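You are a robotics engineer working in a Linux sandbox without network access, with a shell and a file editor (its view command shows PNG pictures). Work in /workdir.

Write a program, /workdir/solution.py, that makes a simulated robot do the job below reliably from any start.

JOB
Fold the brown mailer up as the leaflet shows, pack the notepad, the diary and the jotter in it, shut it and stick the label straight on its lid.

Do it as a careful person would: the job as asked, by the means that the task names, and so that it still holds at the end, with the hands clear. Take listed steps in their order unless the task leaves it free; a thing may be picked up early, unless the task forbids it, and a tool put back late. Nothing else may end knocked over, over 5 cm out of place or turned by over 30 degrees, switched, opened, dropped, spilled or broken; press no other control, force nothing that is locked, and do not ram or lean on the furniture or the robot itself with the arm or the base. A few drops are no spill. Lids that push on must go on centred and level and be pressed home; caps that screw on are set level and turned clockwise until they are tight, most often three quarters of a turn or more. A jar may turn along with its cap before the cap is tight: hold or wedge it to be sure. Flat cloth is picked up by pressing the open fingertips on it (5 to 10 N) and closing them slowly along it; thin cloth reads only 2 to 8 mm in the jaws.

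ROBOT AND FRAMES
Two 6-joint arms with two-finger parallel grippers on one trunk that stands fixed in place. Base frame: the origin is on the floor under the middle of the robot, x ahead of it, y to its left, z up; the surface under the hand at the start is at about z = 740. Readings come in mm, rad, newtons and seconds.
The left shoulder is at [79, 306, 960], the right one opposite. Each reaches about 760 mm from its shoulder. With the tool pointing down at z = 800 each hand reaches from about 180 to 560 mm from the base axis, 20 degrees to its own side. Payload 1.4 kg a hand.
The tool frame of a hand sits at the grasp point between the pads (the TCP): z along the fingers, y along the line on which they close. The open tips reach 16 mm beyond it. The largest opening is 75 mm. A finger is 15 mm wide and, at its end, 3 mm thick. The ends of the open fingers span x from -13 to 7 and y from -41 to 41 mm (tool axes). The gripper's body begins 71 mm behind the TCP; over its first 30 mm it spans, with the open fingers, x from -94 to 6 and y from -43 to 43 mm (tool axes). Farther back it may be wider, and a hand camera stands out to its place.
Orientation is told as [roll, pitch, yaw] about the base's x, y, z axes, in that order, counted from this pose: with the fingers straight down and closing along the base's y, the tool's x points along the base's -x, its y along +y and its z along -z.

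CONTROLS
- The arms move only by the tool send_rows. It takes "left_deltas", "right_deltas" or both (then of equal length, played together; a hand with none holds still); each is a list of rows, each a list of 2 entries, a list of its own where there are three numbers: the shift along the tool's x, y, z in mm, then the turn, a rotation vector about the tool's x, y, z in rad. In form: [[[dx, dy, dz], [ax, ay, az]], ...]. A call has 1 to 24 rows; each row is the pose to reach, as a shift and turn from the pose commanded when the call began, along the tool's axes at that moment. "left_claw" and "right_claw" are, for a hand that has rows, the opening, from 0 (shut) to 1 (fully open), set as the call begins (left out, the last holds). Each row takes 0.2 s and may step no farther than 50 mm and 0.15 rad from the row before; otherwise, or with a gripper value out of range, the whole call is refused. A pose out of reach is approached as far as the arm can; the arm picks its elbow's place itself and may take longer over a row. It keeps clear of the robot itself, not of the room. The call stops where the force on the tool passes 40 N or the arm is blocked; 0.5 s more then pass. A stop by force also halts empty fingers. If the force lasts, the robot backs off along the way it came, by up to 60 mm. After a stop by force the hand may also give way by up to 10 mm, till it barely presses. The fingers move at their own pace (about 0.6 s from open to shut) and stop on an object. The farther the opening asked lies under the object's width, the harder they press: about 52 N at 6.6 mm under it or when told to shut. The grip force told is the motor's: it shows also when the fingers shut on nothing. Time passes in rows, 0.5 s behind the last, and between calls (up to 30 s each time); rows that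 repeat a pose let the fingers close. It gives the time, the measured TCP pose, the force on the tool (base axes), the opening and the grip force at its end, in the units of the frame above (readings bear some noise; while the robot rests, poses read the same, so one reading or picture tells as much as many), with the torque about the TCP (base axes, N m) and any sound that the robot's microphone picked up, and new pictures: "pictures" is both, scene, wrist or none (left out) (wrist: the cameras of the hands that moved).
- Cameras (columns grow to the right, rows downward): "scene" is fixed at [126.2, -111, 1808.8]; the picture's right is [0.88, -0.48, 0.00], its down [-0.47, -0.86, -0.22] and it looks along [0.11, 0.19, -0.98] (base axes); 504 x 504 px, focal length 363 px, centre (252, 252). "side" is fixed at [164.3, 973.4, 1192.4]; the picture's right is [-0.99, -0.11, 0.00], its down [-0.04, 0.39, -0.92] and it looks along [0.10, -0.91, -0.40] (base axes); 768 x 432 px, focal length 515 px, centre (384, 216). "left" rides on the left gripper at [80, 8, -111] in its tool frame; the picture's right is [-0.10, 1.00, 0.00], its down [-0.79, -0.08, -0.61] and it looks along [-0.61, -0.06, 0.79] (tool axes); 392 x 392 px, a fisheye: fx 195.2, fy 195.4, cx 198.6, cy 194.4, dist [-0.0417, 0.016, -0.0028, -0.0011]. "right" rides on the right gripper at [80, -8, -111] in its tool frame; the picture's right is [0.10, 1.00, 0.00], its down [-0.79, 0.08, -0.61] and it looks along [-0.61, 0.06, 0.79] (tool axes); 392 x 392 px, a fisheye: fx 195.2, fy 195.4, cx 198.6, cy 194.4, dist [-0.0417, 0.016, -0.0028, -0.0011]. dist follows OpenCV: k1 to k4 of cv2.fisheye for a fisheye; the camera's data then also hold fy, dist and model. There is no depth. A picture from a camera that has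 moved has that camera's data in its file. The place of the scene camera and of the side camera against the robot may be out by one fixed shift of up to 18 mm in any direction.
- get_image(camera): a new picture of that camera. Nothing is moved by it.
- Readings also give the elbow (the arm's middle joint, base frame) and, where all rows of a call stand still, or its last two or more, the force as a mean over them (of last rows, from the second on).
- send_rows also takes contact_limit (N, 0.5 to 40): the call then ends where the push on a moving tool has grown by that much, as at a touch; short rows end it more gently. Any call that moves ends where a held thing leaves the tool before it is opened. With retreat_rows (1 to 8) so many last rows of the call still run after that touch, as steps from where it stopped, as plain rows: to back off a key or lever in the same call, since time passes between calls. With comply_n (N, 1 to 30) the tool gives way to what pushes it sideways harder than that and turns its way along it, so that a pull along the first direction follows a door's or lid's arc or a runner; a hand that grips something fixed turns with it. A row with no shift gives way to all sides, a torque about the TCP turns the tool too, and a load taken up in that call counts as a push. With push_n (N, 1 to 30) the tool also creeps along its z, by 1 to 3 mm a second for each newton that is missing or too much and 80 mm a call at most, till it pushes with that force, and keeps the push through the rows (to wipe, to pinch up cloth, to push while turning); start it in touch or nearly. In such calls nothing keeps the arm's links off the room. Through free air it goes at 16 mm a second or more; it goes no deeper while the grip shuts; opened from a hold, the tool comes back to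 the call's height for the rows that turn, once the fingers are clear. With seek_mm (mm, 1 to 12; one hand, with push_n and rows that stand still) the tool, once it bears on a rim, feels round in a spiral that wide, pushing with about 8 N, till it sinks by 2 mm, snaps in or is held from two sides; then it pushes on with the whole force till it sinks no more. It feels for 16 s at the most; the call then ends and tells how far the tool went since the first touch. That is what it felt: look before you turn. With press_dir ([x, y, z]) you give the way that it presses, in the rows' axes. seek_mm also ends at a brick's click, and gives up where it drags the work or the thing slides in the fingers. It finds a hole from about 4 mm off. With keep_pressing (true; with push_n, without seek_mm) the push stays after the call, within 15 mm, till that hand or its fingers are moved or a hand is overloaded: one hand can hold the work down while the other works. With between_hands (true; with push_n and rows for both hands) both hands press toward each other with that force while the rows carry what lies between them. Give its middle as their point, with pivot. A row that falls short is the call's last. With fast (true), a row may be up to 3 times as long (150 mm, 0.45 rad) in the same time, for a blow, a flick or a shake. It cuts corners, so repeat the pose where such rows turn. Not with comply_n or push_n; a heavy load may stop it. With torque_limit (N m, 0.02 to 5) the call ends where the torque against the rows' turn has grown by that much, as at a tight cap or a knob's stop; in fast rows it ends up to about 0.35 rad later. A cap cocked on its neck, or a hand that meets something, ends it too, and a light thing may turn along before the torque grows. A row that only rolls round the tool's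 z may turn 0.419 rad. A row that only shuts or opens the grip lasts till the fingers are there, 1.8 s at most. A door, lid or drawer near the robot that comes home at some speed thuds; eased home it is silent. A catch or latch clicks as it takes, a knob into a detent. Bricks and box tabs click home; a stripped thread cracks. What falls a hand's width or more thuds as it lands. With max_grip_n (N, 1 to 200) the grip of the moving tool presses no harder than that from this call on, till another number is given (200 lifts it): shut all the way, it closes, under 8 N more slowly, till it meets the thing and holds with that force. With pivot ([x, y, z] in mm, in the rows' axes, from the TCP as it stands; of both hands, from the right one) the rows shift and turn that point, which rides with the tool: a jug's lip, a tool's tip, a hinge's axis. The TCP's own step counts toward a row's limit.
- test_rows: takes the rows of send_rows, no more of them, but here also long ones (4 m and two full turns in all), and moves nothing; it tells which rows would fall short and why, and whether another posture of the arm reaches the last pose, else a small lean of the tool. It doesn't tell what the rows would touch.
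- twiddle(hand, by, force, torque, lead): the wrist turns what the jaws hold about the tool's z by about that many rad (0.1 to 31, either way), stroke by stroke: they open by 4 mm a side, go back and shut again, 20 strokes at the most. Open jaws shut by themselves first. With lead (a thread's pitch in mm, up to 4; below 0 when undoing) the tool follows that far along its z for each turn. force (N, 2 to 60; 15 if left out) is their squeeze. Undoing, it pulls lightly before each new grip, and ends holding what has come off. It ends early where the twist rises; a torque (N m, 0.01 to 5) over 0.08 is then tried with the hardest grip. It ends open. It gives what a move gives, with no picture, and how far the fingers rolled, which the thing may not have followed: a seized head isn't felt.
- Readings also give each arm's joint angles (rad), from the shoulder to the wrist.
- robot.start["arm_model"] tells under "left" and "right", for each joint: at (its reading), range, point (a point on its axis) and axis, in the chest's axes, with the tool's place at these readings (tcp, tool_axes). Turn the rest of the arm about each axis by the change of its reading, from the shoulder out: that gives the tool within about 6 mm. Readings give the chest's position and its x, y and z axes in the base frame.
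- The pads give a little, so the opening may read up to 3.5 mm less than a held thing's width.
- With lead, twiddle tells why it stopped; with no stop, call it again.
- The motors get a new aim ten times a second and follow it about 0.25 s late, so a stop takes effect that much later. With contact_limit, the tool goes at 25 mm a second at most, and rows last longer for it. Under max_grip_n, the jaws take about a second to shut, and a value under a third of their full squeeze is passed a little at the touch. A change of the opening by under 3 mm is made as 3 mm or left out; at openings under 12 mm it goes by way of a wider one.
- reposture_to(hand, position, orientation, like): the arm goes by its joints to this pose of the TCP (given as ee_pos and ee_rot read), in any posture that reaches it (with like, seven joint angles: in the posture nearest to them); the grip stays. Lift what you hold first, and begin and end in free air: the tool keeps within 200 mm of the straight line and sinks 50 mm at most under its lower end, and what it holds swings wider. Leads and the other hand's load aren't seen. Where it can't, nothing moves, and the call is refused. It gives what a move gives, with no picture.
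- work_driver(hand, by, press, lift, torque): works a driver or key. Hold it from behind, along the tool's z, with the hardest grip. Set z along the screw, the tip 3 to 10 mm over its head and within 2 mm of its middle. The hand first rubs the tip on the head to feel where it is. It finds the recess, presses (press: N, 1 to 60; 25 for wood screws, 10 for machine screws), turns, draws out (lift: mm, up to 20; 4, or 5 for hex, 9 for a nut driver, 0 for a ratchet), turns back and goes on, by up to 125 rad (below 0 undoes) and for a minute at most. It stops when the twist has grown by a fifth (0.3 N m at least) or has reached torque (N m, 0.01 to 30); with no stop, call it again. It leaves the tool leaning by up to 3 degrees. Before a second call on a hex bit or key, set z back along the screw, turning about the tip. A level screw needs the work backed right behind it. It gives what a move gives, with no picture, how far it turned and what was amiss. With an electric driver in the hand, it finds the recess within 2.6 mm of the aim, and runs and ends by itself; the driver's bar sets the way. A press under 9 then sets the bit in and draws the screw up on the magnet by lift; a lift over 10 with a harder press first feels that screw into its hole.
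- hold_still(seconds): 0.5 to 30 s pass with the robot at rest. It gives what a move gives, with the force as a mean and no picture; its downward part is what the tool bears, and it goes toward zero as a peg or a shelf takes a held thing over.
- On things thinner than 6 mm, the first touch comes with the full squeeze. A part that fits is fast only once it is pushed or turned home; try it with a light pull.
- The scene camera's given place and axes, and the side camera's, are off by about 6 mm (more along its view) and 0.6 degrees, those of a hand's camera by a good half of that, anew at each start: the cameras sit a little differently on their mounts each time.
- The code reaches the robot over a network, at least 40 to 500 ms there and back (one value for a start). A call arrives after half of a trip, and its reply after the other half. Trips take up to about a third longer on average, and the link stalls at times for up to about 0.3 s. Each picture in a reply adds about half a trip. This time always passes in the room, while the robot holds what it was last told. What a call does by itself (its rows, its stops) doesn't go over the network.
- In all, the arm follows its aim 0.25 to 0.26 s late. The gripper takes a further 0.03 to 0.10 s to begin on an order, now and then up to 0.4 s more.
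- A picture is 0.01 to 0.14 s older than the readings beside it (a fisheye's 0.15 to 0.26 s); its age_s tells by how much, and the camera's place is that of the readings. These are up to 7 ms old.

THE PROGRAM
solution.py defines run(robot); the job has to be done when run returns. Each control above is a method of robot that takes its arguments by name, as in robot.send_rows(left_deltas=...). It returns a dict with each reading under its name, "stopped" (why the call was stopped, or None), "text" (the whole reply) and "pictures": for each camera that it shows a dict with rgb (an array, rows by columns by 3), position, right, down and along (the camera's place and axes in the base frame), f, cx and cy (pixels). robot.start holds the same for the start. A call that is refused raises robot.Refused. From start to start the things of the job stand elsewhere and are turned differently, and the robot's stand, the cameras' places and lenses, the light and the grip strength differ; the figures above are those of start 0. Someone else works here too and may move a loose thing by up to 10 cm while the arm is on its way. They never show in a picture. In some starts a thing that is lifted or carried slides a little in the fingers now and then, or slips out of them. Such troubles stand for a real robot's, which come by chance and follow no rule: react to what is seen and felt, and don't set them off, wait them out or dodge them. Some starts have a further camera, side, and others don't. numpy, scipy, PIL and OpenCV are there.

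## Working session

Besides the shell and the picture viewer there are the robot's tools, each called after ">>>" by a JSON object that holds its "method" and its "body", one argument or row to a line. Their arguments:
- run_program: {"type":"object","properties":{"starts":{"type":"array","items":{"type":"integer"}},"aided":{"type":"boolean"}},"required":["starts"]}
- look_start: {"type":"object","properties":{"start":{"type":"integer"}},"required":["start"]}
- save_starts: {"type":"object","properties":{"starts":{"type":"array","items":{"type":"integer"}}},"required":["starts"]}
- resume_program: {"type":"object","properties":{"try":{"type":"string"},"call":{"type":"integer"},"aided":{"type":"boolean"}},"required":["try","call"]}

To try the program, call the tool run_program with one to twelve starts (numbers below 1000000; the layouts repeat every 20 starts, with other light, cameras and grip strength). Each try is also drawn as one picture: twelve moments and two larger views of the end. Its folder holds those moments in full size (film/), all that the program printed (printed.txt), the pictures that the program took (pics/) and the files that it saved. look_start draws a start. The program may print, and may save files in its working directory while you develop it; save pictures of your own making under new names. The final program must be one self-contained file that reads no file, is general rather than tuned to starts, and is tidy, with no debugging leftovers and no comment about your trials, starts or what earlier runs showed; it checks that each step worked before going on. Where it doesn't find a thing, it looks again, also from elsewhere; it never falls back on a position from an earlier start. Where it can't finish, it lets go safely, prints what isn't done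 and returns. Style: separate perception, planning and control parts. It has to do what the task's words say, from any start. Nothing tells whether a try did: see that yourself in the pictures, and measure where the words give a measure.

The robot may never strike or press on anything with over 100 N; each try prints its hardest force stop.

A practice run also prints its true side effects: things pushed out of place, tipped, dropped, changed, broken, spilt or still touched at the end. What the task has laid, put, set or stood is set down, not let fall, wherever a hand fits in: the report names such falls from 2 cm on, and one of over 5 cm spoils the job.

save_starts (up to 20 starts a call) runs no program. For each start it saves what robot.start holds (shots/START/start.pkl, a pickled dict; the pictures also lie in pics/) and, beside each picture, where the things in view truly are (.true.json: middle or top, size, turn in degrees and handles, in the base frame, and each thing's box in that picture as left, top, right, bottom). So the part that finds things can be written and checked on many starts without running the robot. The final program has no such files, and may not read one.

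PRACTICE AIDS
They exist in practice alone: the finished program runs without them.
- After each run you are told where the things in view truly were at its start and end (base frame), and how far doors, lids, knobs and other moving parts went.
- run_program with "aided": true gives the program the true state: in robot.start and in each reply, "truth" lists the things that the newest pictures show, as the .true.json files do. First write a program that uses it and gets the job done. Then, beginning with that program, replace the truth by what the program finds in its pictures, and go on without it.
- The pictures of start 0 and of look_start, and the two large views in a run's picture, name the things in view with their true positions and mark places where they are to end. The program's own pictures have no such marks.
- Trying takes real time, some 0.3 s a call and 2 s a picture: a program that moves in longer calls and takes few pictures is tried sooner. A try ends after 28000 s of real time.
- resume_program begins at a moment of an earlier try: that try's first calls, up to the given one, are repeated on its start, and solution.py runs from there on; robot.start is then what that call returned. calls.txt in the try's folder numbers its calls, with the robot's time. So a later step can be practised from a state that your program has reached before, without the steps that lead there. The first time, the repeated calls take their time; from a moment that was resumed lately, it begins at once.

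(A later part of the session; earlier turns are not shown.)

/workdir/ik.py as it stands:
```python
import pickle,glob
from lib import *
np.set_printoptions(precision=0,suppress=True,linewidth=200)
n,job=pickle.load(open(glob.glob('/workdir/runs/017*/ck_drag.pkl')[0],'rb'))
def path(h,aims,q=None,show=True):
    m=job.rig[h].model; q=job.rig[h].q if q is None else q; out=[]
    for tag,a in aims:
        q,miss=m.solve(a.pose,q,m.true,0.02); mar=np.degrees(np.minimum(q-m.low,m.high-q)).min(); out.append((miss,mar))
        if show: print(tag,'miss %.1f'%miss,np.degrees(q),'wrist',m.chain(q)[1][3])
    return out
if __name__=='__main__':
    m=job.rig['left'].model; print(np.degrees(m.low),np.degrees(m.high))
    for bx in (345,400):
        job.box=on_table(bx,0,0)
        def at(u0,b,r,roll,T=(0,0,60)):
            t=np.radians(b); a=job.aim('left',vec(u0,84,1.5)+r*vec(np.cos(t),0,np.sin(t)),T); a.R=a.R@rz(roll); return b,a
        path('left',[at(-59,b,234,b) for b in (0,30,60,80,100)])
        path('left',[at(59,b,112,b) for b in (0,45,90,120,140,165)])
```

View /workdir/v/a.png

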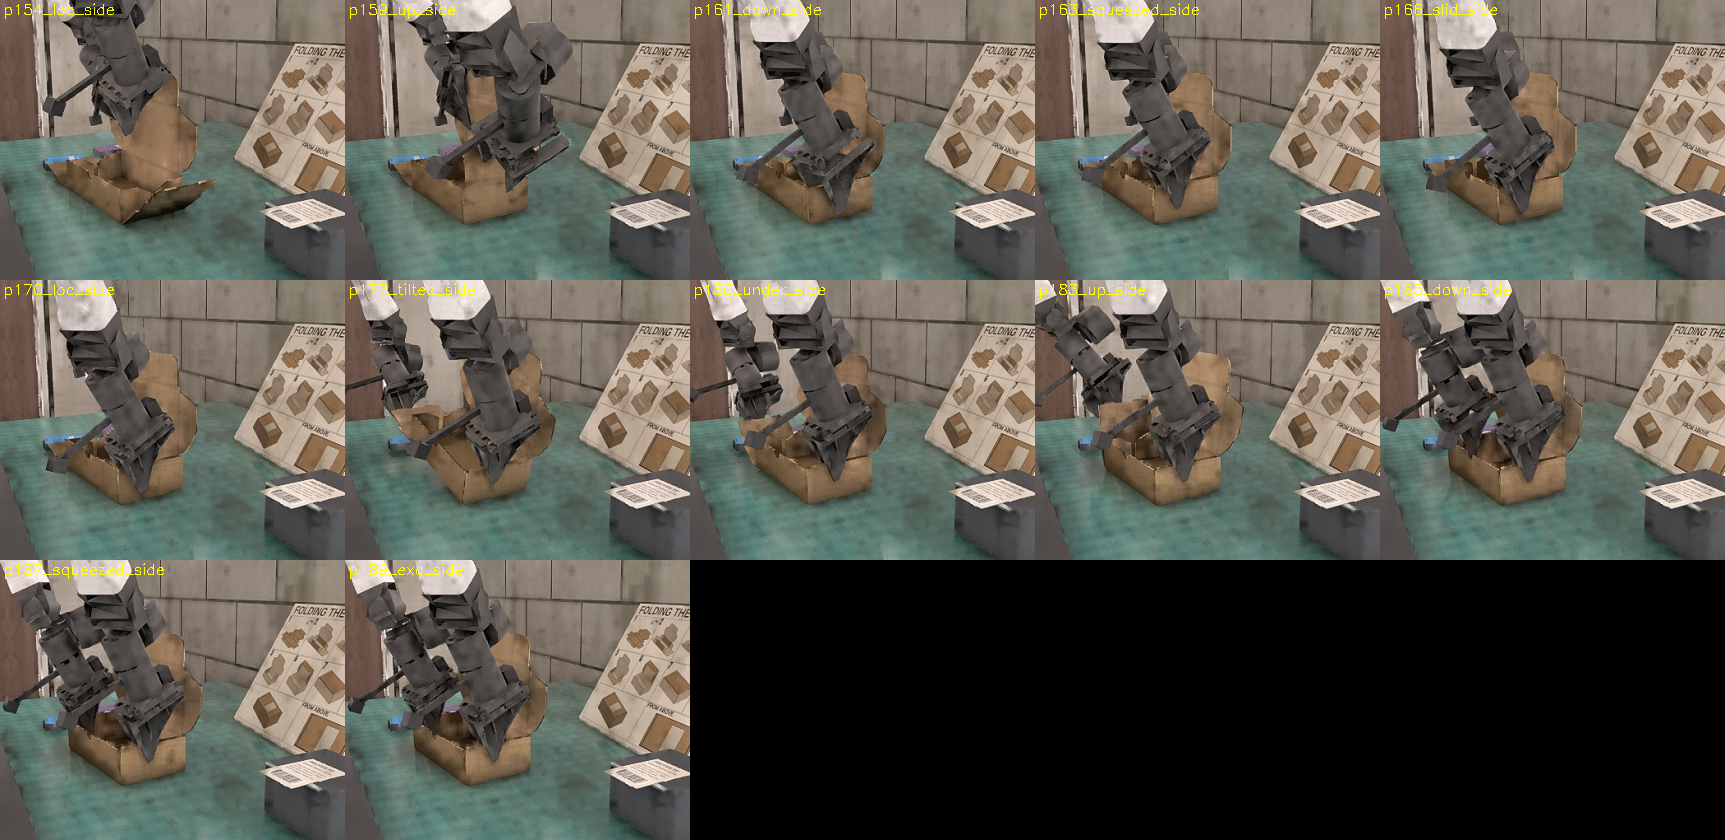

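```bash
cd /workdir; wc -l src/*.py harness.py clr.py; cat solution.py
```

```text
  169 src/a_geometry.py
  122 src/b_arm.py
  179 src/c_vision.py
   96 src/d_scene.py
  154 src/e_control.py
  392 src/g_job.py
  103 harness.py
   54 clr.py
 1269 total
import sys
sys.path.insert(0,'/workdir')
from harness import *
@guard
def run(robot):
    job,rec=setup(robot,('082','floor')); rig=job.rig
    A=job.aim; here=job.here; L,R='left','right'
    NOTE['on']=False
    job.take_lid(L); job.lift_off([R],120); job.locate(); ck(job,'lid')
    NOTE['on']=True
    job.behind_flap(R); print(job.roll_side(R,39,5),tab(job.tf,R)); ck(job,'right')
    job.let_go(L,50,110); job.locate()
    job.under_flap(L); print(job.roll_side(L,30),tab(job.tf,L)); ck(job,'left')
```

```bash
cd /workdir; cat src/g_job.py
```

```text
# =============================================================================
# The job
# =============================================================================

OUTER_PAD = TIP + (0, FULL_OPENING / 2, 0)


class Job:
    def __init__(self, robot):
        self.rig = Rig(robot)
        self.calibration = None
        self.box = None
        self.folds = {}

    def aim(self, hand, place, turn=(0, 0, 0), force=(0, 0, 0), point=TIP, torque=(0, 0, 0), frame=None):
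        """An aim in the mailer's frame, told for the left hand and mirrored for the right.

        turn: the yaw, then how far the fingers swing forward and inward.
        """
        s = SIDE[hand]
        mirror = vec(1, s, 1)
        frame = frame or self.box
        return Aim(frame(mirror * place), frame.R @ hand_axes(s * turn[0], turn[1], -s * turn[2]),
                   self.box.R @ (mirror * force), mirror * point, self.box.R @ (s * mirror * torque))

    def here(self, hand):
        arm = self.rig[hand]
        return self.box.inv()(arm.tip(arm.aim.point)) * (1, SIDE[hand], 1)

    def survey(self):
        rig = self.rig
        self.box = on_table(340, 0, 0)
        rig.move({h: self.aim(h, (-20, 340, 200)) for h in HANDS})
        blank = find_blank([rig.picture(c) for c in ("scene", "left", "right")])
        self.calibration = Calibration({h: rig[h].model for h in HANDS}, blank)
        for camera in rig.cameras - set(HANDS):
            self.calibration.add(rig.picture(camera))
        self.box = on_table(340, 0.6 * blank.p[1], 0)
        for view in (((0, 150, 130), (0, 0, 0)), ((-20, 130, 110), (-70, 0, 35)), ((70, 130, 110), (-25, 25, 20)),
                     ((10, 130, 100), (30, 0, 40)), ((-30, 190, 110), (-50, -10, 5)), ((30, 100, 100), (0, 10, 15))):
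            rig.move({h: self.aim(h, *view) for h in HANDS}, rest=1, claws=dict.fromkeys(HANDS, 0))
            for hand in HANDS:
                self.calibration.add(rig.picture(hand))
        self.box = self.calibration.mailer
        for view in (((20, 110, 25), (-45, 15, 25)), ((0, 90, 20), (0, 0, 10))):
            rig.move({h: self.aim(h, *view) for h in HANDS}, rest=1)
            for hand in HANDS:
                self.calibration.add(rig.picture(hand))
        self.box = self.calibration.mailer

    def touch(self, spots):
        """Set fingertips down gently; spots maps a hand to (place, turn, point)."""
        for rise, speed in ((9, 100), (-3, 15)):
            self.rig.move({h: self.aim(h, vec(*place) + (0, 0, rise), turn, point=point)
                           for h, (place, turn, point) in spots.items()}, speed=speed, rest=int(rise < 0))

    def press(self, hands, newtons):
        rig = self.rig
        rig.move({h: Aim(rig[h].tip(rig[h].aim.point), rig[h].aim.R, (0, 0, -newtons), rig[h].aim.point)
                  for h in hands})

    def lift_off(self, hands, rise=30):
        aims = {h: self.rig[h].aim for h in hands}
        self.rig.move({h: [a.shifted(0, (0, 0, 0)), a.shifted((0, 0, rise), (0, 0, 0))] for h, a in aims.items()})

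    def drag(self, goal):
        rig = self.rig
        self.touch({h: ((0, 90, CARD), (0, 0, 10), TIP) for h in HANDS})
        self.press(HANDS, 6)
        paths = {}
        for h in HANDS:
            aim = rig[h].aim
            local = self.box.inv()(aim.place)
            places = [self.box.toward(goal, s)(local) for s in np.linspace(0, 1, 6)]
            paths[h] = [Aim(b, aim.R, aim.force + 2.0 * unit(b - a)) for a, b in zip(places, places[1:])]
        rig.move(paths, speed=60, rest=1)
        self.lift_off(HANDS, 60)
        self.box = goal

    def relocate(self, cameras):
        pictures = [self.rig.picture(c) for c in cameras]
        poses = [self.calibration.camera(p) for p in pictures]
        box = self.box
        state = lambda x: (poses, box @ Pose((x[0], x[1], 0), rz(x[2])), self.folds)
        x, _, matched, drawn = fit_edges(pictures, state, (15, 15, 6), [24, 16, 10, 6, 3, 2, 2])
        self.box = state(x)[1]
        return matched, drawn

    def hold(self, hand, place, turn, newtons=24):
        self.touch({hand: (place, turn, TIP)})
        self.press([hand], newtons)

    def braced(self, hand, aims, share=0.8, pull=0.0):
        """The working hand's aims, and the other hand's, which holds the blank against them."""
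        holder = self.rig[OTHER[hand]].aim
        return {hand: aims,
                OTHER[hand]: [holder.shifted(0, (*(-share * a.force - pull * self.box.R[:, 0])[:2], holder.force[2]))
                              for a in aims]}

    def pry(self, hand, edge, out, radius, turn, point, preload, resist, angle):
        """Lift a flap off the table by the friction of one fingertip pushed against its edge."""
        rig, edge, out, up = self.rig, vec(*edge), vec(*out), vec(0, 0, 1)
        self.touch({hand: (edge + 6 * out, turn, point)})
        start = self.here(hand)
        start += out * ((edge - start) @ out - 2)
        rig.move(self.braced(hand, [self.aim(hand, start, turn, -f * out - 3.5 * up, point) for f in (5, 5, preload)]),
                 speed=10, rest=1)
        crease = self.here(hand) - radius * out
        aims = []
        for rise in np.r_[0, 0, np.cumsum(np.minimum(np.linspace(0.8, 5, 40), 3.0))]:
            a = min(rise / radius, np.radians(angle))
            radial, tangent = np.cos(a) * out + np.sin(a) * up, np.cos(a) * up - np.sin(a) * out
            aims.append(self.aim(hand, crease + radius * radial, turn,
                                 -preload * radial + resist * min(rise / 6, 1) * tangent, point))
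            if a >= np.radians(angle):
                break
        rig.move(self.braced(hand, aims))
        slipped = (self.here(hand) - crease) @ radial < radius - 8
        rig.move(self.braced(hand, [aims[-1].shifted(0, (0, 0, 0)),
                                    self.aim(hand, crease + (radius + 18) * radial, turn, point=point)]), speed=100)
        return not slipped

    def tipped(self, tilt):
        """The mailer's pose when its floor is raised by tilt about the back crease."""
        return self.box @ Pose((59, 0, 0), ry(tilt)) @ Pose((-59, 0, 0))

    def wall(self, name, angle=None, tilt=0.0):
        """The frame in which the front or back wall, at this crease angle, stands upright."""
        angle = self.folds[name] if angle is None else angle
        return self.tipped(tilt) @ panel_poses({name: angle})[name] @ panel_poses({name: 90})[name].inv()

    def on_lid(self, hand, angle, radius, v, turn, moment=0.0, inward=0.0, gap=1.5, point=TIP):
        """A fingertip on the lid's outer face while the back wall stands at this angle."""
        radial, tangent = ry(-angle)[:, 0], ry(-angle)[:, 2]
        return self.aim(hand, vec(59, v, CARD / 2) + radius * radial - gap * tangent, turn,
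                        moment / radius * tangent - inward * radial, point)

    def raise_back_wall(self, hand):
        rig, holder = self.rig, OTHER[hand]
        flat, held = (0, 0, 60), (-90, 25, 25)
        rig.move({hand: self.aim(hand, (185, 165, 40), flat, point=OUTER_PAD),
                  holder: self.aim(holder, (-42, 0, 50), held)}, claws={hand: FULL_OPENING, holder: 0})
        self.hold(holder, (-42, 0, CARD), held, 22)
        rig.move({hand: [self.aim(hand, place, flat, point=OUTER_PAD) for place in ((185, 160, 6), (185, 135, 5))]},
                 speed=50)
        rig.move(self.braced(hand, [self.aim(hand, (185, v, 5), flat, force, OUTER_PAD) for v, force in (
            (115, (0, -2, 1)), (98, (0, -2.5, 1.5)), (82, (0, -2.5, 1.5)))]), speed=30, rest=1)
        sweep = []
        for angle, radius, moment, v in ((8, 125, 250, 82), (15, 123, 400, 82), (30, 120, 420, 82), (45, 118, 420, 82),
                                         (60, 116, 420, 82), (75, 116, 420, 82), (90, 116, 400, 82), (107, 116, 380, 82),
                                         (90, 120, 200, 82), (70, 124, 50, 82), (50, 128, 0, 82), (42, 128, 0, 175)):
            sweep.append(self.on_lid(hand, angle, radius, v, flat, moment, point=OUTER_PAD))
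            sweep[-1].R = sweep[-1].R @ rz(SIDE[hand] * min(angle, 90))
        rig.move(self.braced(hand, sweep), speed=100, rest=1)

    def tip_back(self, hand):
        rig, turn = self.rig, (-90, 25, 35)
        self.lift_off([OTHER[hand]], 60)
        rig.move({hand: [self.aim(hand, (60, 200, 160), (-45, 10, 45)), self.aim(hand, (0, 170, 175), turn),
                         self.aim(hand, (10, 60, 175), turn)],
                  OTHER[hand]: self.aim(OTHER[hand], (-50, 260, 170), (-90, 20, 15))})
        rig.move({hand: [self.on_lid(hand, angle, 175, 60, turn, gap=-4) for angle in (85, 68, 50, 35, 22)]},
                 speed=120, rest=1)

    def raise_front_wall(self, hand, goal):
        rig, other, turn, grip = self.rig, OTHER[hand], (-90, 0, 20), (-59, 60, 34)
        self.locate()
        tilt = self.tilt
        rig.move({hand: self.aim(hand, (-59, 70, 85), turn, frame=self.wall("front", 0, tilt))}, claws={hand: 45})
        rig.move({hand: self.aim(hand, grip, turn, frame=self.wall("front", 0, tilt))}, speed=80, rest=1)
        rig.grip(hand, 0, 8, max_grip_n=30)
        self.note("pinched")
        aim = rig[other].aim
        rig.move({other: [aim.shifted(self.box.R @ (0, 60 * SIDE[other], 40)),
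                          self.aim(other, (60, 250, 150), (-60, 10, 40))]})
        steps = [(tilt * (1 - share), 100 * share) for share in (0.2, 0.5, 0.8, 1.0)]
        rig.move({hand: [self.aim(hand, grip, turn, (0, 0, -7), frame=self.wall("front", angle, rise))
                         for rise, angle in steps]}, speed=80, rest=1)
        self.note("folded")
        self.locate()
        start, aims = self.box, []
        grip = self.here(hand)
        for share in (0, 0.5, 1):
            self.box = start.toward(goal, share)
            aims.append(self.aim(hand, (-59, grip[1], grip[2] + 2), turn))
        rig.move({hand: aims + [self.aim(hand, (-59, grip[1], grip[2]), turn, (0, 0, -3))]}, speed=80, rest=1)
        self.locate()

    def on_front_wall(self, hand, angle, force=(0, 0, 0), rise=0.0, tilt=0.0, at=(36, 34)):
        return self.aim(hand, (-59, at[0], at[1] + rise), (-90, 0, 42), force, frame=self.wall("front", angle, tilt))

    def overfold_front_wall(self, hand):
        """Press the front wall nearly flat, so that it springs back to upright."""
        rig, holder, held, turn = self.rig, OTHER[hand], (-90, 0, 42), (0, 0, 25)

        def on(angle, moment=0.0, gap=2.0):
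            radial, tangent = ry(angle)[:, 0] * -1, ry(angle)[:, 2]
            return self.aim(hand, vec(-59, 20, CARD / 2) + 47 * radial - gap * tangent, turn,
                            moment / 47 * (tangent - 0.3 * radial))

        rig.move({holder: [self.aim(holder, (-10, 80, 90), held), self.aim(holder, (25, 55, 50), held)],
                  hand: [self.aim(hand, (-90, 130, 150), turn), self.aim(hand, (-120, 40, 100), turn)]},
                 claws=dict.fromkeys(HANDS, 0))
        self.hold(holder, (25, 55, CARD), held, 22)
        rig.move({hand: self.aim(hand, (-120, 20, 42), turn)})
        rig.move(self.braced(hand, [on(*step) for step in (
            (60, 0, 20), (75, 200, 14), (90, 400, 12), (110, 450, 9), (130, 500, 5), (145, 750), (157, 1050),
            (164, 1300))]), speed=80, rest=2)
        self.note("flat")
        rig.move(self.braced(hand, [on(*step) for step in ((160, 600), (145, 400, 3), (125, 250, 5), (105, 80, 10),
                                                           (90, 0, 25), (90, 0, 45))]), speed=80)
        self.note("front")

    def astride_lid(self, hand, angle, radius, v, opening, force=(0, 0, 0)):
        """The fork about the lid's side edge, its rear finger at the lid's outer face."""
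        aim = self.on_lid(hand, angle, radius, v, (0, 0, 62), point=TIP + (0, opening / 2, 0))
        aim.R = aim.R @ rz(SIDE[hand] * min(angle, 90))
        aim.force = self.box.R @ force
        return aim

    def take_lid(self, hand):
        """Pinch the lid from the side and hold the back wall upright by it."""
        rig, start = self.rig, self.folds["back"] - 9
        rig.move({hand: [self.aim(hand, (60, 200, 170), (-30, 0, 50)), self.astride_lid(hand, start, 122, 175, 56)]},
                 claws={hand: 56})
        rig.move({hand: self.astride_lid(hand, start, 120, 80, 56)}, speed=100)
        self.note("astride")
        rig.move(self.braced(hand, [self.astride_lid(hand, angle, 108, 80, 56, push * ry(-angle)[:, 2])
                                    for angle, push in ((start + 12, 0.5), (75, 2), (90, 3))]), speed=100)
        rig.move({hand: [self.astride_lid(hand, 90, 108, 80, opening, (-3, 0, 0)) for opening in (28, 3)]},
                 claws={hand: 0}, rest=5, max_grip_n=50)
        self.note("pinched")
        rig.move({hand: self.astride_lid(hand, 90, 108, 80, 3, (-5, 0, -23))}, rest=1)
        self.note("pressed")

    def take_front_wall(self, hand):
        rig, angle = self.rig, self.folds["front"]
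        rig.move({hand: [self.aim(hand, (-40, 130, 130), (-45, 10, 35)), self.on_front_wall(hand, angle, rise=50)]},
                 claws={hand: 30})
        rig.move({hand: self.on_front_wall(hand, angle)}, speed=80, rest=1)
        rig.grip(hand, 0, 7, max_grip_n=45)
        rig.move({hand: [self.on_front_wall(hand, angle, (0, 0, -8)), self.on_front_wall(hand, 90, (0, 0, -8))]}, rest=1)

    def on_ear(self, hand, name, angle, push=0.0):
        """A fingertip on the outer face of the ear of the front or back wall."""
        s, t = (1 if name == "back" else -1), np.radians(angle)
        radial, tangent = vec(-s * np.sin(t), np.cos(t), 0), vec(-s * np.cos(t), -np.sin(t), 0)
        lean = self.box.inv() @ self.wall(name, self.folds[name] - np.interp(angle, (90, 170), (0, 7 + 7 * s)) / 2)
        if name == "back":
            turn = (0, np.interp(angle, (0, 95, 120), (10, 20, 22)), np.interp(angle, (20, 70, 160), (45, 38, 15)))
            gap = np.interp(angle, (0, 90, 150), (6, 2, 6))
        else:
            turn = (50, np.interp(angle, (-40, 0), (0, 5)), np.interp(angle, (-40, 95), (10, 25)))
            gap = 5
        return self.aim(hand, lean(vec(59 * s, 105, 32) + 39 * radial - gap * tangent), turn, push * lean.R @ tangent)

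    def by(self, hand, aim, d, force=None):
        """An aim shifted along the mailer's axes, told for the left hand and mirrored for the right."""
        return aim.shifted(self.box.R @ (vec(1, SIDE[hand], 1) * d), force)

    def fold_ear(self, hand, name):
        rig, start = self.rig, min(self.folds.get(f"{hand} {name} ear", 0.0), 0.0)
        if name == "back":
            first = self.aim(hand, (75 + 58 * np.cos(np.radians(self.folds["back"])), 142, 20), (0, 12, 45))
            approach = ((0, 45, 110), (0, 42, 40))
        else:
            first, approach = self.on_ear(hand, name, start - 22), ((0, 0, 70),)
        sweep = [self.on_ear(hand, name, angle, np.interp(angle - start, (0, 30, 100, 170), (0, 1.0, 1.6, 2.2)))
                 for angle in np.linspace(start, 176 if name == 'back' else 160, 9)]
        rig.move({hand: [self.by(hand, first, d) for d in approach]}, claws={hand: 0})
        rig.move({hand: [first] + sweep}, speed=100, rest=1)
        self.note("ear")
        back = [self.on_ear(hand, name, angle) for angle in (145, 125, 105, 85, 65)]
        rig.move({hand: back + [self.by(hand, back[-1], (0, 30, 70))]}, speed=100)

    def nudge_front_wall(self, hand):
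        turn = (40, 5, 20)
        self.rig.move({hand: [self.aim(hand, (-85, 90, 110), turn), self.aim(hand, (-85, 60, 45), turn)]}, claws={hand: 0})
        self.rig.move({hand: [self.aim(hand, (-70, 60, 45), turn), self.aim(hand, (-67, 60, 45), turn, (3, 0, 0))]},
                      speed=50, rest=1)
        self.rig.move({hand: [self.aim(hand, (-85, 60, 45), turn), self.aim(hand, (-85, 90, 110), turn)]})

    def carry(self, hand, goal):
        rig, start, aim, aims = self.rig, self.box, self.rig[hand].aim, []
        held = start.inv() @ Pose(rig[hand].tip(), aim.R)
        for share in (0, 0.5, 1):
            pose = start.toward(goal, share) @ held
            aims.append(Aim(pose.p + (0, 0, 3), pose.R))
        rig.move({hand: aims + [aims[-1].shifted((0, 0, -3), (0, 0, -3))]}, speed=80, rest=1)
        self.box = goal

    def hold_floor(self, hand):
        turn = (0, 30, 20)
        self.rig.move({hand: [self.aim(hand, (-15, 130, 140), turn), self.aim(hand, (-14, 50, 90), turn)]}, claws={hand: 0})
        self.hold(hand, (-14, 50, CARD), turn, 18)

    def on_side(self, hand, angles, radius, u, turn, moment=0.0, drag=0.0, gap=4.5, point=TIP, tilt=0.0):
        """A fingertip on the inner wall's outer face, at the angles of the side's three creases."""
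        place = vec(u, 108.2, CARD / 2)
        for angle, length in zip(np.cumsum(angles), (58.1, 6.9, radius)):
            radial, tangent = rx(angle)[:, 1], rx(angle)[:, 2]
            place = place + length * radial
        force = moment / (radius + (65 if angles[1] < 10 else 7)) * (tangent + drag * radial)
        frame = self.box.inv() @ self.tipped(tilt)
        return self.aim(hand, frame(place - gap * tangent), turn, frame.R @ force, point)

    def raise_side(self, hand):
        """Swing the side flap up once, so that it stays half raised and keeps the ears in."""
        rig, holder, low = self.rig, OTHER[hand], (0, 8, 45)
        at = self.here(holder)[1:]
        rig.move({holder: self.on_front_wall(holder, 90, at=at)})
        rig.move({hand: [self.aim(hand, (-30, 245, 130), low), self.aim(hand, (-30, 245, 48), low)],
                  holder: self.on_front_wall(holder, 90, (0, 0, 1), rise=75, at=at)}, speed=120, rest=1)
        self.note("lifted")
        rig.move({hand: self.aim(hand, (-30, 196, 46), low)}, speed=80)
        sweep = [self.on_side(hand, (angle, 0, 0), 34, u, turn, moment) for angle, u, turn, moment in (
            (30, -28, low, 200), (45, -24, low, 220), (65, -20, (0, 14, 44), 260), (88, -15, (0, 20, 35), 330))]
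        rig.move({hand: sweep[0], holder: self.on_front_wall(holder, 90, rise=-1, at=at)}, speed=80)
        rig.move({hand: sweep[0], holder: self.on_front_wall(holder, 90, (0, 0, -18), at=at)}, rest=1)
        self.note("under")
        rig.move(self.braced(hand, sweep), speed=100, rest=1)
        self.note("raised")
        back = [a.shifted(0, (0, 0, 0)) for a in sweep[:0:-1]]
        rig.move(self.braced(hand, back + [self.aim(hand, (-22, 235, 85), low), self.aim(hand, (-22, 220, 170), low)]))

    def let_go(self, hand, opening=30, back=60):
        """Stop pressing, open the fingers and draw them back along themselves."""
        rig = self.rig
        rig.move({hand: rig[hand].aim.shifted(0, (0, 0, 0))}, rest=1)
        rig.grip(hand, opening)
        rig.move({hand: rig[hand].aim.shifted(-back * rig[hand].aim.R[:, 2])})

    def roll_side(self, hand, start, pull=0.0):
        """Swing the side flap up, roll its inner wall over the ears and click its tabs into the floor."""
        rig, finger, upright = self.rig, TIP - (0, 30, 0), (0, 30, 0)

        def on(angles, radius, turn, *push):
            return self.on_side(hand, angles, radius, -12, turn, *push, point=finger)

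        rig.move(self.braced(hand, [self.on_side(hand, (start, 0, 0), 42, -12, (0, 10, 42), 60),
                                    self.on_side(hand, (62, 0, 0), 30, -12, (0, 20, 42), 180)], 0.6, pull), speed=80)
        rig.move(self.braced(hand, [on((88, 3, 3), 22, (0, 28, 35), 300, 0, 4.5)], 0.6, pull), claws={hand: 60}, rest=1)
        self.note("up")
        rig.move(self.braced(hand, [
            on((90, 25, 12), 22, (0, 30, 25), 220, 0.3, 4), on((90, 50, 14), 22, (0, 30, 15), 240, 0.3, 3),
            on((90, 75, 16), 20, (0, 30, 5), 250, 0.4, 2), on((90, 90, 20), 18, upright, 260, 0.4, 1.5),
            self.aim(hand, (-8, 75, 32), upright, (0, 2, -3), finger),
            self.aim(hand, (-8, 76, 25), upright, (0, 2, -2), finger)], 0.6, pull), speed=50, rest=1)
        self.note("down")
        rig.move({hand: self.aim(hand, (-8, 105, 22), upright)}, claws={hand: 0}, rest=5, max_grip_n=200)
        self.note("squeezed")
        place = self.here(hand)
        rig.move({hand: self.aim(hand, place, upright, (0, 0, -25))}, claws={hand: 0})
        for squeeze in (15, 11):
            rig.grip(hand, 0, 4, max_grip_n=squeeze)
            self.note("slid")
            if "click" in rig.heard:
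                return True
        return False

    def behind_flap(self, hand):
        turn = (0, 10, 42)
        self.rig.move({hand: [self.aim(hand, place, turn) for place in ((-25, 200, 150), (-15, 228, 95), (-12, 218, 64))]},
                      claws={hand: 0})

    def under_flap(self, hand):
        """The other hand tilts the mailer by its finished wall, so that a finger gets under the flat flap."""
        rig, holder, finger, low = self.rig, OTHER[hand], TIP, (0, 10, 45)
        rig.move({holder: rig[holder].aim.shifted(0, (0, 0, 0))}, rest=1)
        rig.grip(holder, 25)
        grip = (-5, 105, 30), (0, 25, 0)
        rig.move({holder: self.aim(holder, *grip)}, rest=1)
        rig.grip(holder, 0, 4, max_grip_n=200)
        grip = self.here(holder), grip[1]
        edge = Pose((0, -110 * SIDE[hand], 0))

        def held(roll, force=(0, 0, 0)):
            return self.aim(holder, *grip, force, frame=self.box @ edge @ Pose(R=rx(SIDE[hand] * roll)) @ edge.inv())

        rig.move({holder: [held(0, (0, 0, -4)), held(15, (0, 0, -4))],
                  hand: [self.aim(hand, (-12, 250, 150), low, point=finger),
                         self.aim(hand, (-12, 245, 50), low, point=finger)]}, claws={hand: 0}, rest=1)
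        self.note("tilted")
        rig.move({hand: self.aim(hand, (-12, 198, 46), low, point=finger)}, speed=80)
        rig.move({hand: self.on_side(hand, (30, 0, 0), 34, -12, low, 200, point=finger),
                  holder: held(0, (0, 0, -20))}, speed=60, rest=1)
        self.note("under")

    def note(self, tag):
        pass
```

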